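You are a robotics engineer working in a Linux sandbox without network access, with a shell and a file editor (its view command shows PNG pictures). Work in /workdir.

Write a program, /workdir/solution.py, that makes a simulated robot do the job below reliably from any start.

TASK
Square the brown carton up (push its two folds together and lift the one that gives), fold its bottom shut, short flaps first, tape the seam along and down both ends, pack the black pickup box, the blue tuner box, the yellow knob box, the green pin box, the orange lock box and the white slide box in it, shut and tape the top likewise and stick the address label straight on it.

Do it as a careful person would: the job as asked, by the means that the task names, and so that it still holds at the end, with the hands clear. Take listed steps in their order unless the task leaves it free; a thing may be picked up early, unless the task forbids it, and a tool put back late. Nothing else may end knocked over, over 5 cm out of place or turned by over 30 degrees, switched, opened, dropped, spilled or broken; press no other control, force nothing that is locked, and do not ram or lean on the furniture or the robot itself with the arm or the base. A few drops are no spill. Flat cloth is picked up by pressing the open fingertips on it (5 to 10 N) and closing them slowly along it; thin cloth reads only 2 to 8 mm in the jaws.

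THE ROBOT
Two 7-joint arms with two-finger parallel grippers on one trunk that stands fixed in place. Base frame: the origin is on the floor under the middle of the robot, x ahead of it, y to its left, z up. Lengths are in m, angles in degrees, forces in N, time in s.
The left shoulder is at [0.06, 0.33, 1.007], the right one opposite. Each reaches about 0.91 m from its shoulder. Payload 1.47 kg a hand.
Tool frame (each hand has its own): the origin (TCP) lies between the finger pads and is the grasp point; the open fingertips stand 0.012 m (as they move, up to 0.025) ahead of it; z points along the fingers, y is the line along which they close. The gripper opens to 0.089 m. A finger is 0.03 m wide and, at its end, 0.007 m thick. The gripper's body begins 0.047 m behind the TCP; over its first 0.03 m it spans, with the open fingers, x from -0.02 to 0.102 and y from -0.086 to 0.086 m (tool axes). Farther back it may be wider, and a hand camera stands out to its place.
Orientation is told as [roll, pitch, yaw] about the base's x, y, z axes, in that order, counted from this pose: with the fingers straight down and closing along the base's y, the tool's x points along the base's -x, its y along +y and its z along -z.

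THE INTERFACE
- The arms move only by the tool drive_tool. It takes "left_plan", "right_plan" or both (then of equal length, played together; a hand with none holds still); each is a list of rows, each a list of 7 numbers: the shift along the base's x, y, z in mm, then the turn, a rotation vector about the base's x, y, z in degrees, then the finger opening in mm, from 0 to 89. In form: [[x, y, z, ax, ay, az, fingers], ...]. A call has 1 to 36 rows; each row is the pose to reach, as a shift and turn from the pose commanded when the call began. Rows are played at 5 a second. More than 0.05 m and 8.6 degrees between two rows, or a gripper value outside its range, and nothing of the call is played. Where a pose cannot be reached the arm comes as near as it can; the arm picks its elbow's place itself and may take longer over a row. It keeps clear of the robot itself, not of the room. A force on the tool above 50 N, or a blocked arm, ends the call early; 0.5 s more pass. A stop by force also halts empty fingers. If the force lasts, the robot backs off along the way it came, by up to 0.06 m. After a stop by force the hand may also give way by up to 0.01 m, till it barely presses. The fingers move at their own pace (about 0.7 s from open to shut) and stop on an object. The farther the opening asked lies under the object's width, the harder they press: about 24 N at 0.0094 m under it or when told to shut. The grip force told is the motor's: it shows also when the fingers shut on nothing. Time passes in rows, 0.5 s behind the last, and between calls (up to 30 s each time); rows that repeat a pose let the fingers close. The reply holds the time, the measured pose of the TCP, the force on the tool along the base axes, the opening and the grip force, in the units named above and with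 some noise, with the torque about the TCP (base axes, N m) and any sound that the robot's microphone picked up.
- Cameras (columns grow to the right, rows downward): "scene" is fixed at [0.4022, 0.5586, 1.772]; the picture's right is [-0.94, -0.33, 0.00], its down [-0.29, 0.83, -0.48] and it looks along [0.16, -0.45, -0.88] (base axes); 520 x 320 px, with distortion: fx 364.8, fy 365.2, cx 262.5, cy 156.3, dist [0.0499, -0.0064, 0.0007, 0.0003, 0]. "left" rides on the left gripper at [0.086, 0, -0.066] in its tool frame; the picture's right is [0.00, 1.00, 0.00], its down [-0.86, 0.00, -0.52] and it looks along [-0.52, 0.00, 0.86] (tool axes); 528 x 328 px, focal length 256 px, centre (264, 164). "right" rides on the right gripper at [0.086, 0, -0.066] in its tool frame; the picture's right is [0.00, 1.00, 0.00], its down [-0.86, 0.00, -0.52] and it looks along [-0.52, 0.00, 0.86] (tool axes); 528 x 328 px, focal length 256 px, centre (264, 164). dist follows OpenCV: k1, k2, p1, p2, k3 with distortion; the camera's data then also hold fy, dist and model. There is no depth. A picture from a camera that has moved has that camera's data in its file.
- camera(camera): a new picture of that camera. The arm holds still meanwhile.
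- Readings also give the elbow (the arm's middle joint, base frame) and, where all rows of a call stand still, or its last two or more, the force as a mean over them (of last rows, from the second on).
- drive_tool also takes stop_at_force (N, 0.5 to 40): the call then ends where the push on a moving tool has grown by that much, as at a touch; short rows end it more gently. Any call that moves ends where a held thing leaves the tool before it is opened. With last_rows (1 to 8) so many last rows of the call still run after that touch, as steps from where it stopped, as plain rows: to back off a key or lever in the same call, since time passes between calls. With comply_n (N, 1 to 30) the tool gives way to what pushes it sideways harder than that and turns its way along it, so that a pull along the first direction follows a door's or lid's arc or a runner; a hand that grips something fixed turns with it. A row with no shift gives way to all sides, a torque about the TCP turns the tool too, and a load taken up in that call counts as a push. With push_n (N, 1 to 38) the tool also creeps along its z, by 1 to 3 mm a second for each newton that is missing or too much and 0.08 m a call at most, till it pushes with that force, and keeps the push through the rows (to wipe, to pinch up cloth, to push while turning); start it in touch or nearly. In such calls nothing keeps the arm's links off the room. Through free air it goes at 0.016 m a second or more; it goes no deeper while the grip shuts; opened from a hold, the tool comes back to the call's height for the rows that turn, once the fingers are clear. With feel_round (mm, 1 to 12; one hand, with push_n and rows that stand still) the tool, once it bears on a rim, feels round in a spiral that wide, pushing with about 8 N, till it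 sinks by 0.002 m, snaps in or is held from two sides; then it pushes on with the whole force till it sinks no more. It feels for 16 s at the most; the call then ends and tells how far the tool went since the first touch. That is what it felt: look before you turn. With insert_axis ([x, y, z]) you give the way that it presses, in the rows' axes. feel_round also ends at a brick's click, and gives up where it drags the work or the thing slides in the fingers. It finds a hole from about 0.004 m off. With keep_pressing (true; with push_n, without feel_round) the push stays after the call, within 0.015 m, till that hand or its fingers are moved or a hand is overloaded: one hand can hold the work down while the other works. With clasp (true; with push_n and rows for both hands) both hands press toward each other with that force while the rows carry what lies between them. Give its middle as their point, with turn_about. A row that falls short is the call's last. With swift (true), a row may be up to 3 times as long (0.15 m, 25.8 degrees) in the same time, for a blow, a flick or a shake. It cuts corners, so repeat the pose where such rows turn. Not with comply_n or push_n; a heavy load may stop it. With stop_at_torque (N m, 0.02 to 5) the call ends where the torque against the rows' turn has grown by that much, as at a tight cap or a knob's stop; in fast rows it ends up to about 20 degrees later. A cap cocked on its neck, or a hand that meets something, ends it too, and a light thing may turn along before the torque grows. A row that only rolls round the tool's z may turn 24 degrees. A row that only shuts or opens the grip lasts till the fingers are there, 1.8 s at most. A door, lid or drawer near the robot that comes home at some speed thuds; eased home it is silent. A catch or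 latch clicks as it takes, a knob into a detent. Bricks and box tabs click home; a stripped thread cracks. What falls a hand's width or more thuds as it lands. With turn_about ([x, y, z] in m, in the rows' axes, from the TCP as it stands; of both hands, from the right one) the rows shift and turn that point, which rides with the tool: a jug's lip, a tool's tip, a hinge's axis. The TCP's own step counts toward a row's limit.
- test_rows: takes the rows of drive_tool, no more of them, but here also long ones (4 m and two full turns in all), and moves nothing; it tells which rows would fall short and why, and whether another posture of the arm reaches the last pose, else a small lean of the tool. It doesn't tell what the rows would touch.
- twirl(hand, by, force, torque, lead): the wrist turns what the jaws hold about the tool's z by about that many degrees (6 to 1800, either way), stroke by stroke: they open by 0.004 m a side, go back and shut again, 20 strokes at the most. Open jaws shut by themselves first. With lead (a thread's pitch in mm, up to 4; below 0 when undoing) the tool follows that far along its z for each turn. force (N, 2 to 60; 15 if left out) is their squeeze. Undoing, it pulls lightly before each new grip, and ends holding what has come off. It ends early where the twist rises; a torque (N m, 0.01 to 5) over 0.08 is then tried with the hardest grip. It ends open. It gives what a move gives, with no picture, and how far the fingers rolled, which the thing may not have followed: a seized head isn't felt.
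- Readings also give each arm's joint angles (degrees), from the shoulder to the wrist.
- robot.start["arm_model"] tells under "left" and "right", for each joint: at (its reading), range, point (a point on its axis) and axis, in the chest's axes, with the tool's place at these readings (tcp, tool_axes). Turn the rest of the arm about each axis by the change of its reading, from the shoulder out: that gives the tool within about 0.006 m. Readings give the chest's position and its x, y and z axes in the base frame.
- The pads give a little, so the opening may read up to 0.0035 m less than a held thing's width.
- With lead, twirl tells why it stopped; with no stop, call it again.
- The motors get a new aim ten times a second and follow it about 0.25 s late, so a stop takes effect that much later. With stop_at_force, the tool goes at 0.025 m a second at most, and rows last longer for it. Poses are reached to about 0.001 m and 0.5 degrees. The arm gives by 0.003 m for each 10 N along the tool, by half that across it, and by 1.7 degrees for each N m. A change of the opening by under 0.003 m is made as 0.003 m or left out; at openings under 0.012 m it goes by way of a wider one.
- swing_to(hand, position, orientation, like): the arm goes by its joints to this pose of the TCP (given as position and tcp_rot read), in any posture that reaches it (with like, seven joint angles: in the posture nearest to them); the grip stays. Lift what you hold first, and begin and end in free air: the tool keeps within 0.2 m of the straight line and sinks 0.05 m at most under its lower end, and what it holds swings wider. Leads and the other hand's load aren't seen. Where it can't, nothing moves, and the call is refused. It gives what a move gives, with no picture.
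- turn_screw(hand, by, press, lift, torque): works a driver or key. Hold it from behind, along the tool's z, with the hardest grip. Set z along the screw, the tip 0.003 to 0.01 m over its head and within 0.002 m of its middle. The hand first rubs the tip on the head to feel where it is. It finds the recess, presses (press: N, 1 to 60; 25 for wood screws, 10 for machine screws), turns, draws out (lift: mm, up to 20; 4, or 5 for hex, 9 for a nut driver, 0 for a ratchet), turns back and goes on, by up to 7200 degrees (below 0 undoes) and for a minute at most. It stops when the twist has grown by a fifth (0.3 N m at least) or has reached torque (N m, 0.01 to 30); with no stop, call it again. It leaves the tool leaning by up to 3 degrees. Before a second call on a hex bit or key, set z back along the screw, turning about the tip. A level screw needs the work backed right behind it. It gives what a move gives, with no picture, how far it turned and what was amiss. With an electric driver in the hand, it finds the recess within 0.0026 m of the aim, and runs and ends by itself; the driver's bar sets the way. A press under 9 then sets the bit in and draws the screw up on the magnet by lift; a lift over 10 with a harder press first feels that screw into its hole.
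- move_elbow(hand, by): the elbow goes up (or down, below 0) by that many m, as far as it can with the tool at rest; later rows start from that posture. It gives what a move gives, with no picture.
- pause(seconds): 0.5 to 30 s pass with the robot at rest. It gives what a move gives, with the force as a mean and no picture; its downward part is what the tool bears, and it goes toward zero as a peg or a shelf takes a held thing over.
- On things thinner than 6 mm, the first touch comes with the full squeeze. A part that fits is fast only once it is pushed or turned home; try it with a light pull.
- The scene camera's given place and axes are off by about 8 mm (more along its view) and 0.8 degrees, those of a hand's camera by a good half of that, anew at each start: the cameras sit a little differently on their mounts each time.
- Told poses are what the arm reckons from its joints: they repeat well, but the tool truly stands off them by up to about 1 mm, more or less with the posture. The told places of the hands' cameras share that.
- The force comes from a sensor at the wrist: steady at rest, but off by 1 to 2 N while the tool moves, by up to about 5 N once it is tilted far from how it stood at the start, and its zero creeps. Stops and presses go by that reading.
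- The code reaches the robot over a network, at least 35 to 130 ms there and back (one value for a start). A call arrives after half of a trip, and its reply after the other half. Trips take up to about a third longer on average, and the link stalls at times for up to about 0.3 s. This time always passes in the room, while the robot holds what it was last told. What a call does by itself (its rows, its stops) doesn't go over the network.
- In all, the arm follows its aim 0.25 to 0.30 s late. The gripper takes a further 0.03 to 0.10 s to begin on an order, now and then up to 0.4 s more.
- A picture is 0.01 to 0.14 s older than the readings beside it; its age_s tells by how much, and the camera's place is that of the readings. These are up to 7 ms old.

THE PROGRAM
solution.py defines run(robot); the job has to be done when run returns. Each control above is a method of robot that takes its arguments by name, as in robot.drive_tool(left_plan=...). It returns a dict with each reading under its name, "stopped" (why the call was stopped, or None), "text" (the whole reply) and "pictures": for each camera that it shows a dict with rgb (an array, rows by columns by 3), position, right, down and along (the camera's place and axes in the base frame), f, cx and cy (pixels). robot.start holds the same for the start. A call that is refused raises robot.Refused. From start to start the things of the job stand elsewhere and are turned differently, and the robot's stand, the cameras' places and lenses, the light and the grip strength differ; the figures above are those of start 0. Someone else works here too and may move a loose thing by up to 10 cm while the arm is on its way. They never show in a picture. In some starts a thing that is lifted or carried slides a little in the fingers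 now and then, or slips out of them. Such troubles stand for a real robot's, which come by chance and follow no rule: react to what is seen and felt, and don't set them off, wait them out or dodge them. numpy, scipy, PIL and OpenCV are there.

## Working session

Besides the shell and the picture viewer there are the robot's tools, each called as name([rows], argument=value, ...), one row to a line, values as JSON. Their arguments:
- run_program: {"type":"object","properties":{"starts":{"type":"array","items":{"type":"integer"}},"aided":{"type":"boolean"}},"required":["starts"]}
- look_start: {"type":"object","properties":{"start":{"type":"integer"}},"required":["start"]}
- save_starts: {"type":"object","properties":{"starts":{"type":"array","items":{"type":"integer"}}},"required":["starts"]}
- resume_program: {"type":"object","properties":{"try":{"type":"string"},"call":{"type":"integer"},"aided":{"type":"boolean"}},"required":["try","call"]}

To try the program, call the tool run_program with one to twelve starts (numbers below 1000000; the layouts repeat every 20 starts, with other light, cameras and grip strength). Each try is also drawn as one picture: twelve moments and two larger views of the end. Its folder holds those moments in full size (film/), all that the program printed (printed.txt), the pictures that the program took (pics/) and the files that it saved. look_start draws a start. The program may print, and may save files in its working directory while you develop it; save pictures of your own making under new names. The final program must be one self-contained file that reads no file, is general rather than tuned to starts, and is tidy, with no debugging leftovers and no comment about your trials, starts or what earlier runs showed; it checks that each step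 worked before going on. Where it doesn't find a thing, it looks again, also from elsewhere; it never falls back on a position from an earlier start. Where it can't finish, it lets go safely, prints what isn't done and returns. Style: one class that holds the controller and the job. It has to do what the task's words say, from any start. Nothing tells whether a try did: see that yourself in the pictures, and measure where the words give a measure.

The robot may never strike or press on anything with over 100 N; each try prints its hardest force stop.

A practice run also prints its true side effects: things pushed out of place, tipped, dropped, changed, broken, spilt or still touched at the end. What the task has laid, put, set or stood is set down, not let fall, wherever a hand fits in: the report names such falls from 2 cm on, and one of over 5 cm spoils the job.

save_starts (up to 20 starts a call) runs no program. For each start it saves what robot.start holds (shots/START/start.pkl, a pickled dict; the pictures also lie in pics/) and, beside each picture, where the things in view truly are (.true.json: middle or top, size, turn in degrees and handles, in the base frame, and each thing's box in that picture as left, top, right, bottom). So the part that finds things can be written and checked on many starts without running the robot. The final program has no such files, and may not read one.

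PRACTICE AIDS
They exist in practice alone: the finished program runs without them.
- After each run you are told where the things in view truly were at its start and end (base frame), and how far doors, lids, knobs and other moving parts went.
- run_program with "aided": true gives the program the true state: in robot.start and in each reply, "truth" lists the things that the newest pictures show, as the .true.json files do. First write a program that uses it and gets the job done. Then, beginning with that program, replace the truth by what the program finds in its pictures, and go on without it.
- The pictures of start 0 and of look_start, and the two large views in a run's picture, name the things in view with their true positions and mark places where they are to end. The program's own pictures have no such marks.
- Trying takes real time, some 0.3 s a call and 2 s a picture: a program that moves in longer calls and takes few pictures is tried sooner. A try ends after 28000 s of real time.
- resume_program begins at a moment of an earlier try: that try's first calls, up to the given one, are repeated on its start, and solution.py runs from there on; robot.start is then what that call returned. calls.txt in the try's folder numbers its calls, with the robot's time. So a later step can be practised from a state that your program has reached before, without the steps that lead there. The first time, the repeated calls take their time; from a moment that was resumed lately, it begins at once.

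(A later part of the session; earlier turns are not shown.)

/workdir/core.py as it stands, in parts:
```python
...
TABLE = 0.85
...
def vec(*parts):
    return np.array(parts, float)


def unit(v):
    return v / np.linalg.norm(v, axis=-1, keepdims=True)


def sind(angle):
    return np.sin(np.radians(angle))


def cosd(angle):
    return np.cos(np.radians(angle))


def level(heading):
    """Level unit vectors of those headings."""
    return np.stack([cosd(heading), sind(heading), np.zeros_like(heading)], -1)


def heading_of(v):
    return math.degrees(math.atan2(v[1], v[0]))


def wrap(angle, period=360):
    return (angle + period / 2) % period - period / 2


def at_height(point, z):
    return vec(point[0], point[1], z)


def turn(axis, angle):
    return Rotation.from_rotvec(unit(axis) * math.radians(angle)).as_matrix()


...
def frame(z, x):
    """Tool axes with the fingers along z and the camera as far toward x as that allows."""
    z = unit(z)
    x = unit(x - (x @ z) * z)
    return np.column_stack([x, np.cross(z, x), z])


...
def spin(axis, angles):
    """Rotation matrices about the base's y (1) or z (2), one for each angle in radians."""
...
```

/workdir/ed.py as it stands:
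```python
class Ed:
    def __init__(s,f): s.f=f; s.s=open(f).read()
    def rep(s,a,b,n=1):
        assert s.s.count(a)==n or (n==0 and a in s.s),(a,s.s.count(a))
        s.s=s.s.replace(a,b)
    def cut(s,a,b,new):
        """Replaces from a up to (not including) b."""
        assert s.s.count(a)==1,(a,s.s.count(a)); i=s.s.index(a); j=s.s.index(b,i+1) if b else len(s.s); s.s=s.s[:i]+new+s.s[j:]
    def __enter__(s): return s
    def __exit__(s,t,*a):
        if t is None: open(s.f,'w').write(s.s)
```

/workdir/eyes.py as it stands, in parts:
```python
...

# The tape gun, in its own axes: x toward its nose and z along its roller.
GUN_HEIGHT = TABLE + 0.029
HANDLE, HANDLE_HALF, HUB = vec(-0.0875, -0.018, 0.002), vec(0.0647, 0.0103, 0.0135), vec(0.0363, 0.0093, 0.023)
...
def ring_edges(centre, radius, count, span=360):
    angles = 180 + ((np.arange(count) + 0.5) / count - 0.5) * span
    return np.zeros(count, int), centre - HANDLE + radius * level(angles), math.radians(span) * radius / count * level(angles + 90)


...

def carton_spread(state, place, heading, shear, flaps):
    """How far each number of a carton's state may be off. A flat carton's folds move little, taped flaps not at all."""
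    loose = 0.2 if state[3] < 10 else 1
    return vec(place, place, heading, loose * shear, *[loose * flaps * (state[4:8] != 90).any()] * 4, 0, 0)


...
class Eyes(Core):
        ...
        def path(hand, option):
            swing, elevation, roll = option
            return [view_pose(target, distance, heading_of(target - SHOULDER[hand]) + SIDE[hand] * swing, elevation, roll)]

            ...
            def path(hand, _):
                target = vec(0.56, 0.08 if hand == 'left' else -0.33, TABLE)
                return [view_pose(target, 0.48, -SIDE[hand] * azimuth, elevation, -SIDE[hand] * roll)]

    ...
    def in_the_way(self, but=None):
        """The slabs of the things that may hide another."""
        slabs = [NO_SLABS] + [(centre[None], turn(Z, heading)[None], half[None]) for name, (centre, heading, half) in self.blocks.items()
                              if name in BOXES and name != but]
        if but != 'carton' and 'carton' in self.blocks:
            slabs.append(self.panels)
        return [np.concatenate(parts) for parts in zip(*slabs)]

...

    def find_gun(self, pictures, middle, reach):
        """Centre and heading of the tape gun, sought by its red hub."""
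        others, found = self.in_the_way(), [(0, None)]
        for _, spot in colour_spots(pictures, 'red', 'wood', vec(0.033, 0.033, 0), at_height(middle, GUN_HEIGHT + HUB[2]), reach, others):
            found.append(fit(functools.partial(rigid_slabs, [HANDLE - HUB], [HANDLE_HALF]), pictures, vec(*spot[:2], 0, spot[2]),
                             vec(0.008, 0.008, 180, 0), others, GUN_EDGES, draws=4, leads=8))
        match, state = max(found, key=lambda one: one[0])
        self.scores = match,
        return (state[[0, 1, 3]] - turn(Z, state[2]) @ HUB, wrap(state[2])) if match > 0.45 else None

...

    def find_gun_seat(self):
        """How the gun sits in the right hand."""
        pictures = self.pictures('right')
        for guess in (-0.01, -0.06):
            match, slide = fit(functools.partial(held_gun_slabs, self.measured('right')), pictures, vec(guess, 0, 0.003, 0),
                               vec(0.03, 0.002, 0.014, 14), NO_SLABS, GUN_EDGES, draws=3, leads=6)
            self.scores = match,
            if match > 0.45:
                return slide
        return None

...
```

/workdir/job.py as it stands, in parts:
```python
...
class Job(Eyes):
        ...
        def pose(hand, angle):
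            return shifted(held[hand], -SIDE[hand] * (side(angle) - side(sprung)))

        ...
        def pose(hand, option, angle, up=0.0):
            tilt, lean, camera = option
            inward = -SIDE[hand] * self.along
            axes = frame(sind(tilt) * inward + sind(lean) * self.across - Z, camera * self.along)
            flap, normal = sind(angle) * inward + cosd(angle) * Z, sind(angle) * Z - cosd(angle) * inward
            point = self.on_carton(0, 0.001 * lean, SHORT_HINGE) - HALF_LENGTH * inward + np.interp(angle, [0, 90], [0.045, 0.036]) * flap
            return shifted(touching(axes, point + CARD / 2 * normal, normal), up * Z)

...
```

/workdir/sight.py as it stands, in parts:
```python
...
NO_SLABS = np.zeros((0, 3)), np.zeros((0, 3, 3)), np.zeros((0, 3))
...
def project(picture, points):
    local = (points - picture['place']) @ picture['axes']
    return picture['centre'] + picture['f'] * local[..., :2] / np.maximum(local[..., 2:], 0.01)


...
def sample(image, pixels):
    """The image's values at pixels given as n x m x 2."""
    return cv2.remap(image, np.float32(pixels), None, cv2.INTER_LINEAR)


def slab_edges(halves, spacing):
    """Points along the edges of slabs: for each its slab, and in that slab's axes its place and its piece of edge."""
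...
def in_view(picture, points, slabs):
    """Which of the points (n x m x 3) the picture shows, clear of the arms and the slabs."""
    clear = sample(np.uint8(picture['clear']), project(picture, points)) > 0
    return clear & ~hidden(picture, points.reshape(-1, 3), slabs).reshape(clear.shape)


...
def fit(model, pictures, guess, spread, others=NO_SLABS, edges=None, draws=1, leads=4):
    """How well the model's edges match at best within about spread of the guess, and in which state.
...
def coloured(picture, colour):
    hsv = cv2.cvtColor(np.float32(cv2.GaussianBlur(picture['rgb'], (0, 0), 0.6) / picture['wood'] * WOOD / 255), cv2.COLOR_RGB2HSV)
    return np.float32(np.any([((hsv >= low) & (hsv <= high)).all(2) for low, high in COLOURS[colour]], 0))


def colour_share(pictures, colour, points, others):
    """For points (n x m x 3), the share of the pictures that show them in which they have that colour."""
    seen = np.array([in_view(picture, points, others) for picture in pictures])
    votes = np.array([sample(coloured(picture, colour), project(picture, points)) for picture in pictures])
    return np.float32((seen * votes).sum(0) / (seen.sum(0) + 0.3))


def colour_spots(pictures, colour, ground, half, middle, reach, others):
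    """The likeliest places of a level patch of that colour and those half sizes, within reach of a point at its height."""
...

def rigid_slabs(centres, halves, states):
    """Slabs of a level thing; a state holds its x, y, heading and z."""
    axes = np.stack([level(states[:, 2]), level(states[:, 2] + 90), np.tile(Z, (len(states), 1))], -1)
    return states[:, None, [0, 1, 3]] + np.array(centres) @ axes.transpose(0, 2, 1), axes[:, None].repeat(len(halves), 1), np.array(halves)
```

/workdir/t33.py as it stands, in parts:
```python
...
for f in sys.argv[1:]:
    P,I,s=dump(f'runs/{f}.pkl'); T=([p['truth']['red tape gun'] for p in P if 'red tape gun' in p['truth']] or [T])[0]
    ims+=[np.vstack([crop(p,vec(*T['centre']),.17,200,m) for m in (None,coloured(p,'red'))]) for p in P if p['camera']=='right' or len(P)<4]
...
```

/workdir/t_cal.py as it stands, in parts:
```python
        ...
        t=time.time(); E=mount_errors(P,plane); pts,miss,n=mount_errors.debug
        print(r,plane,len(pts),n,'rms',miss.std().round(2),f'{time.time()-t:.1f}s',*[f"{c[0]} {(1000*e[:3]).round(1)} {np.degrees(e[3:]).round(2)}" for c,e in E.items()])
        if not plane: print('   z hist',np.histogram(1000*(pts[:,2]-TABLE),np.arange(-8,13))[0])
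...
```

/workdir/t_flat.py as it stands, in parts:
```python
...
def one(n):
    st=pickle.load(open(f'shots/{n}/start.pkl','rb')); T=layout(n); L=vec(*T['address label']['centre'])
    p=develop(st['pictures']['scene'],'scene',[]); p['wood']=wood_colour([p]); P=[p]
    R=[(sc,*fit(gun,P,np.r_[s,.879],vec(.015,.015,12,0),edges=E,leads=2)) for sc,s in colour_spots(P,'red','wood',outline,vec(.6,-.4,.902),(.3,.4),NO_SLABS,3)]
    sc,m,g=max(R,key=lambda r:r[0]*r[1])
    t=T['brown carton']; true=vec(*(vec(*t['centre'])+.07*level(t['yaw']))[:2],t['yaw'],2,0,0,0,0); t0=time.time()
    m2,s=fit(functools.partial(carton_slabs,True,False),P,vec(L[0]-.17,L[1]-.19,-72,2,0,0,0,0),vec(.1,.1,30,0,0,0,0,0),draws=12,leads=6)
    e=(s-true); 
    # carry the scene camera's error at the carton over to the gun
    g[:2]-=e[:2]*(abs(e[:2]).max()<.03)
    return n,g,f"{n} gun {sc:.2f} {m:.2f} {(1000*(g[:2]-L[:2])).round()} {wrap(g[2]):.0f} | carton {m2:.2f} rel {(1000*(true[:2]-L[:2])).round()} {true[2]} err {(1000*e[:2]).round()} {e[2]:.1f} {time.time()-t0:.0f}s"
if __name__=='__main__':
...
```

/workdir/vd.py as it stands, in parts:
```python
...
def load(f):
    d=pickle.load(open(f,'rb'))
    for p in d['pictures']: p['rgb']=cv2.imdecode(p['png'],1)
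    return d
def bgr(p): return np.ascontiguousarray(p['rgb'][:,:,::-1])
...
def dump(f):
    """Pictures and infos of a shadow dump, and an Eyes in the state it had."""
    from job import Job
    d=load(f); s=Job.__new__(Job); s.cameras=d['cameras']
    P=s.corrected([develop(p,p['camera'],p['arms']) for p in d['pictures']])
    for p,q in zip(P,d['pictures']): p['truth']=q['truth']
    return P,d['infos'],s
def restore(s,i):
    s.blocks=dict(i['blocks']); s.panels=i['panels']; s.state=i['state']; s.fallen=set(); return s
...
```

View /workdir/m.png

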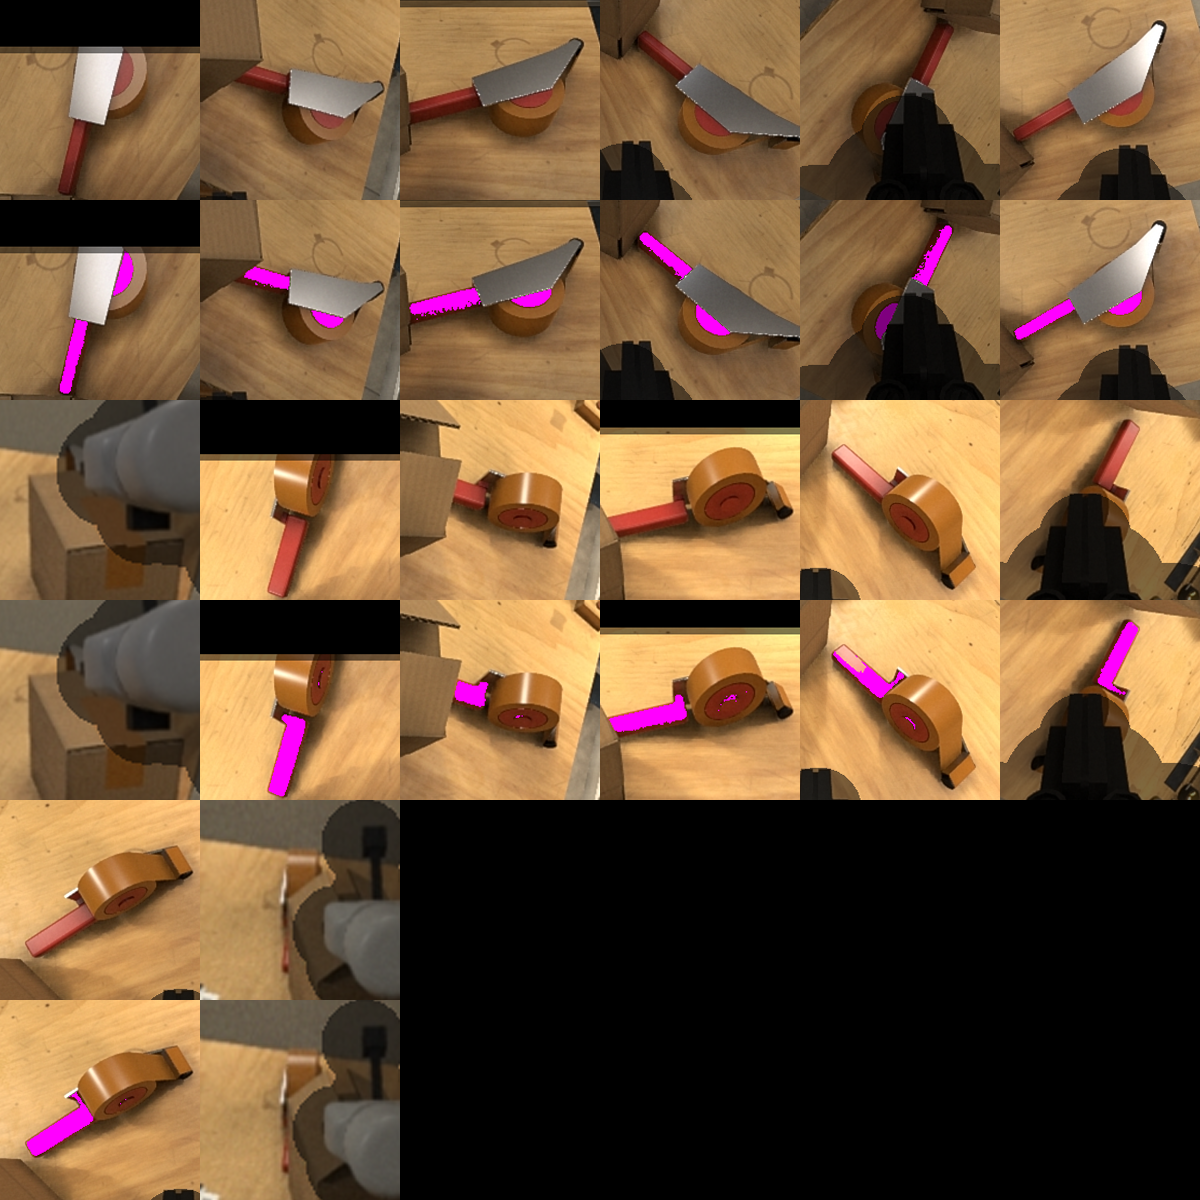

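```bash
cd /workdir && cat > t34.py <<'E'
from vd import *
from eyes import *
P,I,s=dump('runs/093_start41/look034.pkl'); c=vec(.631,-.443,.877); A=turn(Z,-76)@turn(Y,-3.7)@turn(X,180)
xs,ys=np.arange(-.17,.17,.0004),np.arange(-.075,.075,.0004); g=np.dstack(np.meshgrid(xs,ys,-.029))
ims=[]
for p in [p for p in P if p['camera']=='right'][2:3]+dump('runs/093_start41/look033.pkl')[0][:1]:
    im=sample(bgr(p),project(p,c+g@A.T))
    for x in range(-160,170,20): k=int((x/1000+.17)/.0004); im[:,k]=im[:,k]//2+60; cv2.putText(im,str(x),(k,12),0,.35,(0,255,255))
    for y in range(-60,70,20): k=int((y/1000+.075)/.0004); im[k]=im[k]//2+60; cv2.putText(im,str(y),(0,k),0,.35,(0,255,255))
    ims.append(im)
cv2.imwrite('m.png',np.vstack(ims))
E
python t34.py
```

```text
(no output)
```

View /workdir/m.png

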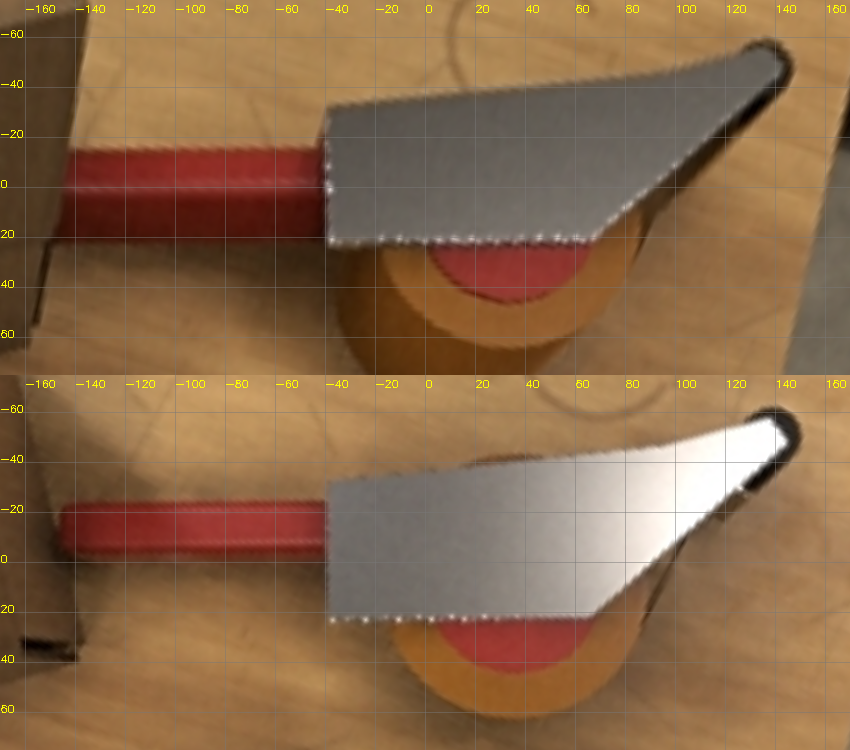

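```bash
cd /workdir && cat > t32.py <<'E'
from vd import *
from eyes import *
import time,sys
def outline_edges(*corners):
    ends = np.vstack([np.linspace(a, b, round(math.dist(a, b) / 0.008), endpoint=False) for a, b in zip(corners, np.roll(corners, -1, 0))])
    pieces = np.roll(ends, -1, 0) - ends
    return np.zeros(len(ends), int), ends + pieces / 2 - HANDLE, pieces
PLATE = [vec(x, y, -29) / 1000 for x, y in ((-39, -32), (97, -47), (138, -57), (145, -48), (67, 22), (-38, 23))]
FULL = [np.concatenate(parts) for parts in zip(
    slab_edges([HANDLE_HALF], 0.008), *[ring_edges(HUB * [1, 1, side], radius, 30) for side in (1, -1) for radius in (0.0367, 0.0537)],
    ring_edges(HUB + 0.004 * Z, 0.0142, 12), ring_edges(vec(0.1407, -0.051, 0.027), 0.0115, 10), outline_edges(*PLATE))]
PARTS = np.array([(HANDLE, HANDLE_HALF), (HUB * [1, 1, 0], (0.044, 0.044, 0.022)), ((0.02, -0.007, -0.0275), (0.058, 0.029, 0.001))]).transpose(1, 0, 2)
def gun_slabs(handle, bar, states):
    axes = bar @ Rotation.from_euler('xyz', states[:, [0, 1, 2]], degrees=True).as_matrix()
    return (handle + states[:, 3:] @ bar.T)[:, None] + (PARTS[0] - HANDLE) @ axes.transpose(0, 2, 1), axes[:, None].repeat(3, 1), PARTS[1]
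def find_fallen_gun(self, pictures, middle, reach):
    others = self.in_the_way()
    grid = at_height(middle, TABLE) + np.stack(np.meshgrid(*[np.arange(-reach, reach, 0.008)] * 2, np.arange(0.012, 0.3, 0.008)), -1).reshape(-1, 36, 3)
    red = grid[colour_share(pictures, 'red', grid, others) > 0.55]
    if len(red) < 20: return None
    a, b = self.random.choice(red, (2, 6000)) + self.random.normal(0, 0.003, (2, 6000, 3))
    bars = (a + b)[:, None] / 2 + unit(a - b)[:, None] * np.linspace(-0.062, 0.062, 15)[:, None]
    bar = bars[np.argsort(-colour_share(pictures, 'red', bars, others).mean(1))[:12]].reshape(-1, 3)
    handle, along = bar.mean(0), np.linalg.svd(bar - bar.mean(0))[2][0]
    print('  bar',len(red),(1000*(handle-T['handles'][0])).round(),along.round(2))
    found = []
    for side in (1, -1):
        model = functools.partial(gun_slabs, handle, frame(side * along, vec(0.3, 0.4, 1))[:, [2, 0, 1]])
        for roll in range(0, 360, 45):
            match, state = fit(model, pictures, vec(roll, 0, 0, 0, 0, 0), vec(30, 10, 10, 0.02, 0.007, 0.007), others, FULL, leads=2)
            centres, axes, _ = model(state[None])
            found.append((match, centres[0, 0] - axes[0, 0] @ HANDLE, axes[0, 0]))
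    print('  ',np.sort([f[0] for f in found])[::-1][:6].round(2))
    return max(found, key=lambda one: one[0])
for f in sys.argv[1:]:
    P=[]
    for g in f.split('+'): Q,I,s=dump(f'runs/{g}.pkl'); P+=Q
    i=[i for i in I if i['kind']=='gun'][0]; restore(s,i); s.random=np.random.default_rng(0)
    T=[p['truth']['red tape gun'] for p in P if 'red tape gun' in p['truth']][0]
    for k in range(1):
        t=time.time(); r=find_fallen_gun(s,P,i['args'][0],.25)
        if r is None: continue
        sc,c,A=r
        print(f,len(P),f'{sc:.2f}','err',(1000*(c-T['centre'])).round(),Rotation.from_matrix(A).as_euler('xyz',degrees=True).round(),T['tilt'],T['yaw'],f'{time.time()-t:.1f}s')
E
OMP_NUM_THREADS=1 python t32.py 093_start41/look034 093_start41/look032+093_start41/look033 093_start58/look017 093_start58/look015+093_start58/look016 093_start58/look019+093_start58/look020 093_start58/look001 093_start44/look001
```

```text
  bar 445 [-2.  5. 13.] [-0.03 -0.89  0.45]
   [0.58 0.57 0.55 0.52 0.48 0.48]
093_start41/look034 11 0.58 err [-16. 191.  -9.] [111.  16.  96.] 176 -76.0 15.0s
  bar 544 [-6. -6. 72.] [ 0.12  0.15 -0.98]
   [0.34 0.3  0.3  0.29 0.28 0.26]
093_start41/look032+093_start41/look033 4 0.34 err [-12.  89. -31.] [-59.  77. -48.] 176 -76.0 6.7s
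  bar 452 [ -5. -24.  18.] [-0.5  -0.13  0.85]
   [0.27 0.27 0.27 0.25 0.25 0.24]
093_start58/look017 11 0.27 err [ -2.  97. -64.] [17. 58. 35.] 90 -79.0 16.6s
  bar 234 [-6. -6. 15.] [-0.03  0.95 -0.32]
   [0.58 0.4  0.4  0.39 0.36 0.36]
093_start58/look015+093_start58/look016 4 0.58 err [-2. -1.  3.] [ 92.  -6. -79.] 90 -79.0 6.6sTraceback (most recent call last):
  File "/workdir/t32.py", line 39, in <module>
    T=[p['truth']['red tape gun'] for p in P if 'red tape gun' in p['truth']][0]
      ~~~~~~~~~~~~~~~~~~~~~~~~~~~~~~~~~~~~~~~~~~~~~~~~~~~~~~~~~~~~~~~~~~~~~~~^^^
IndexError: list index out of range
```

```bash
cd /workdir && python - <<'E'
from ed import Ed
with Ed('t32.py') as e:
    e.cut("    grid = at_height","    print('  bar'",'''    reds = [cv2.GaussianBlur(coloured(picture, 'red'), (0, 0), 2.5) - 0.35 for picture in pictures]

    def reddest(places, count):
        votes = sum(in_view(picture, places, others) * sample(red, project(picture, places)) for picture, red in zip(pictures, reds))
        return places[np.argsort(-votes.sum(1))[:count]]

    grid = at_height(middle, TABLE) + np.stack(np.meshgrid(*[np.arange(-reach, reach, 0.01)] * 2, np.arange(0.015, 0.3, 0.01)), -1)
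    red = np.vstack([reddest(layer.reshape(-1, 1, 3), 40) for layer in grid.transpose(2, 0, 1, 3)])
    ends = self.random.choice(reddest(red, 150)[:, 0], (3000, 2))
    for spread in (0.006, 0.01, 0.005, 0.002):
        ends = ends + self.random.normal(0, spread, ends.shape)
        bars = ends.mean(1, keepdims=True) + unit(np.diff(ends, axis=1)) * np.linspace(-0.06, 0.06, 13)[:, None]
        ends = reddest(bars, 10)[:, [0, -1]].repeat(100, 0)
    handle, along = ends[0].mean(0), unit(ends[0, 1] - ends[0, 0])
''')
    e.rep("    T=[p['truth']['red tape gun'] for p in P if 'red tape gun' in p['truth']][0]","    T=([p['truth']['red tape gun'] for p in P if 'red tape gun' in p['truth']] or [T])[0]")
E
OMP_NUM_THREADS=1 python t32.py 093_start41/look034 093_start41/look032+093_start41/look033 093_start58/look017 093_start58/look015+093_start58/look016 093_start58/look019+093_start58/look020 093_start58/look001 093_start44/look001
```

```text
  bar 1160 [ 13. -21.  -2.] [ 0.51 -0.06 -0.86]
   [0.29 0.29 0.28 0.25 0.25 0.25]
093_start41/look034 11 0.29 err [-54.  60.  86.] [ 17. -56. 176.] 176 -76.0 14.9s
  bar 1160 [  6. -36.  35.] [-0.11 -0.19  0.97]
   [0.29 0.28 0.28 0.27 0.26 0.26]
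093_start41/look032+093_start41/look033 4 0.29 err [ 12.  99. -70.] [12. 80. 23.] 176 -76.0 5.8s
  bar 1160 [  7. -39.  10.] [ 0.56 -0.04 -0.83]
   [0.27 0.27 0.26 0.23 0.23 0.22]
093_start58/look017 11 0.27 err [ 20.  76. -84.] [ 6. 63. 18.] 90 -79.0 15.1s
  bar 1160 [-3. -2.  8.] [ 0.01 -0.95  0.3 ]
   [0.61 0.41 0.41 0.41 0.39 0.35]
093_start58/look015+093_start58/look016 4 0.61 err [-2. -2.  2.] [ 91.  -7. -80.] 90 -79.0 6.0s
  bar 1160 [ 4. -2. -8.] [ 0.12 -0.93  0.34]
   [0.55 0.39 0.39 0.38 0.34 0.34]
093_start58/look019+093_start58/look020 4 0.55 err [ 0. -2. -2.] [ 91. -10. -82.] 90 -79.0 6.1s
  bar 1160 [10. -0. -1.] [-0.96  0.01  0.27]
   [0.72 0.71 0.36 0.28 0.26 0.25]
093_start58/look001 11 0.72 err [1. 1. 2.] [-1.  1.  4.] 0 5.0 14.3s
  bar 1160 [131.  55.  29.] [-0.28  0.39  0.88]
   [0.17 0.17 0.17 0.17 0.14 0.13]
093_start44/look001 11 0.17 err [ 62. -16. -25.] [163.  53. -52.] 0 3.0 14.2s
```

```bash
cd /workdir && python - <<'E'
from ed import Ed
with Ed('t32.py') as e:
    e.cut("    reds = [","    print('  bar'",'''    reds = [cv2.GaussianBlur(coloured(picture, 'red'), (0, 0), 2.5) - 0.35 for picture in pictures]
    grid = at_height(middle, TABLE) + np.stack(np.meshgrid(*[np.arange(-reach, reach, 0.01)] * 2, np.arange(0.015, 0.3, 0.01)), -1).reshape(-1, 29, 3)
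    share = colour_share(pictures, 'red', grid, others)
    ends = grid.reshape(-1, 3)[self.random.choice(np.argsort(-share.ravel())[:400], (8000, 2))]
    for spread in (0.004, 0.01, 0.005, 0.002):
        ends = ends + self.random.normal(0, spread, ends.shape)
        bars = ends.mean(1, keepdims=True) + unit(np.diff(ends, axis=1)) * np.linspace(-0.06, 0.06, 13)[:, None]
        votes = sum((in_view(picture, bars, others) * sample(red, pixels)).sum(1) * np.linalg.norm(pixels[:, 0] - pixels[:, -1], axis=1)
                    for picture, red in zip(pictures, reds) for pixels in [project(picture, bars)])
        ends = bars[np.argsort(-votes)[:10]][:, [0, -1]].repeat(100, 0)
    handle, along = ends[0].mean(0), unit(ends[0, 1] - ends[0, 0])
''')
    e.rep("'  bar',len(red),","'  bar',")
E
OMP_NUM_THREADS=1 python t32.py 093_start41/look034 093_start41/look032+093_start41/look033 093_start58/look017 093_start58/look015+093_start58/look016 093_start58/look019+093_start58/look020 093_start58/look001 093_start44/look001
```

```text
  bar [1. 6. 7.] [-0.14  0.96 -0.23]
   [0.71 0.69 0.61 0.6  0.59 0.55]
093_start41/look034 11 0.71 err [-1.  2.  3.] [179.  -2. -76.] 176 -76.0 14.6s
  bar [-0.  8.  3.] [-0.2   0.93 -0.33]
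   [0.53 0.51 0.49 0.38 0.37 0.36]
093_start41/look032+093_start41/look033 4 0.53 err [1. 0. 4.] [-175.   -5.  -76.] 176 -76.0 5.6s
  bar [-6. -6. 10.] [-0.24  0.96 -0.12]
   [0.6  0.47 0.46 0.45 0.44 0.37]
093_start58/look017 11 0.60 err [-2.  0.  4.] [ 91.  -4. -79.] 90 -79.0 15.2s
  bar [-3. -4.  9.] [-0.12  0.98 -0.18]
   [0.59 0.41 0.41 0.38 0.35 0.34]
093_start58/look015+093_start58/look016 4 0.59 err [-2. -1.  3.] [ 91.  -6. -80.] 90 -79.0 6.2s
  bar [ -6. -18.  33.] [ 0.46 -0.56 -0.69]
   [0.34 0.34 0.33 0.29 0.27 0.26]
093_start58/look019+093_start58/look020 4 0.34 err [ -9.  21. -69.] [-71.  43. -69.] 90 -79.0 6.3s
  bar [ 8. -1.  4.] [0.98 0.17 0.04]
   [0.75 0.73 0.41 0.35 0.33 0.32]
093_start58/look001 11 0.75 err [1. 1. 2.] [ 0. -1.  5.] 0 5.0 14.2s
  bar [ 7.  3. 11.] [ 0.99  0.11 -0.08]
   [0.74 0.74 0.52 0.45 0.44 0.44]
093_start44/look001 11 0.74 err [3. 1. 1.] [ 0. -1.  3.] 0 3.0 14.6s
```

```bash
cd /workdir && python - <<'E'
from ed import Ed
with Ed('eyes.py') as e:
    e.cut("# The tape gun, in its own","def carton_spread",'''# The tape gun, in its own axes: x toward its nose, and z along its roller and up as it is meant to lie.
GUN_HEIGHT = TABLE + 0.029
HANDLE, HANDLE_HALF, HUB = vec(-0.0875, -0.018, 0.002), vec(0.0647, 0.0103, 0.0135), vec(0.0363, 0.0093, 0.023)
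PLATE = np.array([(-39, -32, -29), (97, -47, -29), (138, -57, -29), (145, -48, -29), (67, 22, -29), (-38, 23, -29)]) / 1000
GUN_SLABS = np.array([(HANDLE, HANDLE_HALF), (HUB * [1, 1, 0], (0.04, 0.04, 0.022)), ((0.02, -0.007, -0.0275), (0.058, 0.029, 0.001))])
GUN_HELD_AT, GUN_HELD_AXES = vec(-0.054, -0.0173, 0), frame(vec(sind(46), 0, -cosd(46)), X)


def outline_edges(points):
    """Edges, as slab_edges gives them for the handle, along a closed line on the gun."""
    starts = np.vstack([np.linspace(a, b, max(1, round(math.dist(a, b) / 0.008)), endpoint=False) for a, b in zip(points, np.roll(points, -1, 0))])
    pieces = np.roll(starts, -1, 0) - starts
    return np.zeros(len(starts), int), starts + pieces / 2 - HANDLE, pieces


GUN_RINGS = [(HUB * [1, 1, side], radius) for side in (1, -1) for radius in (0.0367, 0.0537)] + [
    (HUB + 0.004 * Z, 0.0142), (vec(0.1407, -0.051, 0.027), 0.0115)]
GUN_EDGES = [np.concatenate(parts) for parts in zip(
    slab_edges([HANDLE_HALF], 0.008), outline_edges(PLATE),
    *[outline_edges(centre + radius * level(np.linspace(0, 360, int(8 + 600 * radius), endpoint=False))) for centre, radius in GUN_RINGS])]


def gun_slabs(centres, axes):
    return centres[:, None] + GUN_SLABS[:, 0] @ axes.transpose(0, 2, 1), axes[:, None].repeat(len(GUN_SLABS), 1), GUN_SLABS[:, 1]


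def lying_gun_slabs(states):
    """A state holds the hub's x and y, and the heading."""
    axes = spin(2, np.radians(states[:, 2]))
    return gun_slabs(states * [1, 1, 0] + GUN_HEIGHT * Z - axes @ (HUB * [1, 1, 0]), axes)


def fallen_gun_slabs(handle, bar, states):
    """A state holds three turns and three shifts of the handle, in the axes bar."""
    axes = bar @ Rotation.from_euler('xyz', states[:, :3], degrees=True).as_matrix()
    return gun_slabs(handle + states[:, 3:] @ bar.T - axes @ HANDLE, axes)


def gun_seats(states):
    """Where the TCP and the tool's axes are in the gun, for slides along x, y and z and a turn between the pads."""
    return GUN_HELD_AT + states[:, :3], spin(1, np.radians(states[:, 3])) @ GUN_HELD_AXES


def held_gun_slabs(pose, states):
    at, axes = gun_seats(states)
    axes = pose[1] @ axes.transpose(0, 2, 1)
    return gun_slabs(pose[0] - np.einsum('nij,nj->ni', axes, at), axes)


''')
    e.cut("    def find_gun(self","    def find_gun_seat",'''    def best_gun(self, pictures, others, tries, **effort):
        """Centre and axes of the tape gun, from the best of the fits of each model to its guess and spread."""
        found = [(*fit(model, pictures, guess, spread, others, GUN_EDGES, **effort), model) for model, guess, spread in tries]
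        match, state, model = max(found, key=lambda one: one[0], default=(0, None, None))
        self.scores = match,
        if match < 0.45:
            return None
        centres, axes, _ = model(state[None])
        return centres[0, 0] - axes[0, 0] @ HANDLE, axes[0, 0]

    def find_gun(self, pictures, middle, reach):
        """The tape gun as it is meant to lie, sought by its red hub."""
        others = self.in_the_way()
        spots = colour_spots(pictures, 'red', 'wood', vec(0.033, 0.033, 0), at_height(middle, GUN_HEIGHT + HUB[2]), reach, others)
        return self.best_gun(pictures, others, [(lying_gun_slabs, at_height(spot, 0), vec(0.008, 0.008, 180)) for _, spot in spots], draws=4, leads=8)

    def find_fallen_gun(self, pictures, middle):
        """The tape gun in any pose, sought by its red handle."""
        others = self.in_the_way()
        handle, along = colour_bar(pictures, 'red', 0.06, at_height(middle, TABLE + 0.155), vec(0.28, 0.28, 0.14), others)
        models = [functools.partial(fallen_gun_slabs, handle, np.roll(frame(side * along, X + Y + Z), 1, 1)) for side in (1, -1)]
        return self.best_gun(pictures, others, [(model, vec(roll, 0, 0, 0, 0, 0), vec(30, 15, 15, 0.02, 0.01, 0.01))
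                                                for model in models for roll in range(0, 360, 45)], leads=2)

    def refind_gun(self):
        """The tape gun below the right hand, if it still lies about where it was."""
        centre, axes = self.gun
        guess = at_height(centre + axes @ HUB, heading_of(axes[:, 0]))
        return self.best_gun(self.pictures('right'), NO_SLABS, [(lying_gun_slabs, guess, vec(0.008, 0.008, 4))], leads=2)

''')
with Ed('sight.py') as e:
    e.rep("def rigid_slabs(",'''def colour_bar(pictures, colour, half_length, middle, reach, others):
    """Centre and direction of the likeliest thin bar of that colour within reach of a point."""
    random, masks = np.random.default_rng(0), [cv2.GaussianBlur(coloured(picture, colour), (0, 0), 2.5) - 0.35 for picture in pictures]
    grid = np.concatenate(middle + np.stack(np.meshgrid(*(np.arange(-size, size, 0.01) for size in reach)), -1))
    ends = grid.reshape(-1, 3)[random.choice(np.argsort(-colour_share(pictures, colour, grid, others).ravel())[:400], (8000, 2))]
    for spread in (0.004, 0.01, 0.005, 0.002):
        ends = ends + random.normal(0, spread, ends.shape)
        bars = ends.mean(1, keepdims=True) + unit(np.diff(ends, axis=1)) * np.linspace(-half_length, half_length, 13)[:, None]
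        votes = sum((in_view(picture, bars, others) * sample(mask, pixels)).sum(1) * np.linalg.norm(pixels[:, 0] - pixels[:, -1], axis=1)
                    for picture, mask in zip(pictures, masks) for pixels in [project(picture, bars)])
        ends = bars[np.argsort(-votes)[:10]][:, [0, -1]].repeat(100, 0)
    return ends[0].mean(0), unit(ends[0, 1] - ends[0, 0])


def rigid_slabs(''')
E
cat > t35.py <<'E'
import sys; sys.path.insert(0,sys.argv[1]); import eyes as E0
from vd import *
from eyes import *
from multiprocessing import Pool
def one(f):
    d=pickle.load(open(f,'rb')); out=[]
    if not any(i['kind'] in('gun','regun','seat') and i.get('true') is not None for i in d['infos']): return out
    P,I,s=dump(f)
    for i in I:
        t=i.get('true')
        if t is None or i['kind'] not in('gun','regun','seat'): continue
        restore(s,i); s.pictures=lambda *a:P; new=hasattr(s,'best_gun')
        if i['kind']=='seat':
            s.measured=lambda h:i['pose']; r=s.find_gun_seat(); p,R,_=i['pose']
            if r is None: out.append(('seat',f,s.scores[0],None)); continue
            at,ax=gun_seats(r[None]); out.append(('seat',f,s.scores[0],[*(1000*(-ax[0].T@at[0]-R.T@(vec(*t['centre'])-p))),r[3]]))
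        elif i['found'] is not None:
            s.gun=(i['found'][0],turn(Z,i['found'][1])) if new else i['found']
            r=s.find_gun(P,*i['args']) if i['kind']=='gun' else s.refind_gun()
            out.append((i['kind'],f,s.scores[0],r and [*(1000*(r[0]-t[0])),wrap((heading_of(r[1][:,0]) if new else r[1])-t[1])]))
    return out
if __name__=='__main__':
    with Pool(2) as p: R=sum(p.map(one,sorted(f for r in ('093_start44','093_start45','093_start50','093_start53','093_start48') for f in glob.glob(f'runs/{r}/look*.pkl')),4),[])
    for k in ('gun','regun','seat'):
        A=np.array([r[3] for r in R if r[0]==k and r[3] is not None]); m=[r[2] for r in R if r[0]==k]
        print(k,len(A),len(m),'match',np.percentile(m,[0,10,50]).round(2),'mean',A.mean(0).round(2),'std',A.std(0).round(2),'max',abs(A).max(0).round(1))
E
time OMP_NUM_THREADS=1 python t35.py . ; OMP_NUM_THREADS=1 python t35.py old/c8
```

```text
gun 37 37 match [0.63 0.64 0.67] mean [ 1.11  0.65  0.   -0.2 ] std [1.19 0.94 0.   0.36] max [3.7 2.9 0.  0.8]
regun 21 21 match [0.52 0.54 0.63] mean [ 0.05  0.73  0.   -0.13] std [0.89 1.12 0.   0.45] max [1.8 2.5 0.  1. ]
seat 84 84 match [0.56 0.58 0.62] mean [-0.02 -0.77 -1.43 -0.89] std [1.28 0.86 2.29 0.98] max [2.7 2.6 5.1 5.1]
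gun 37 37 match [0.7  0.71 0.74] mean [ 1.16  0.62  0.   -0.24] std [1.19 0.96 0.   0.34] max [3.7 2.4 0.  0.8]
regun 21 21 match [0.63 0.66 0.75] mean [ 0.17  0.77  0.   -0.13] std [0.79 1.04 0.   0.42] max [2.  2.5 0.  1. ]
seat 84 84 match [0.65 0.67 0.73] mean [-0.01 -0.81 -0.98 -0.72] std [1.3  0.87 2.28 0.97] max [2.9 2.5 4.9 5.2]
real	0m58.154s
user	1m49.759s
sys	0m2.506s
```

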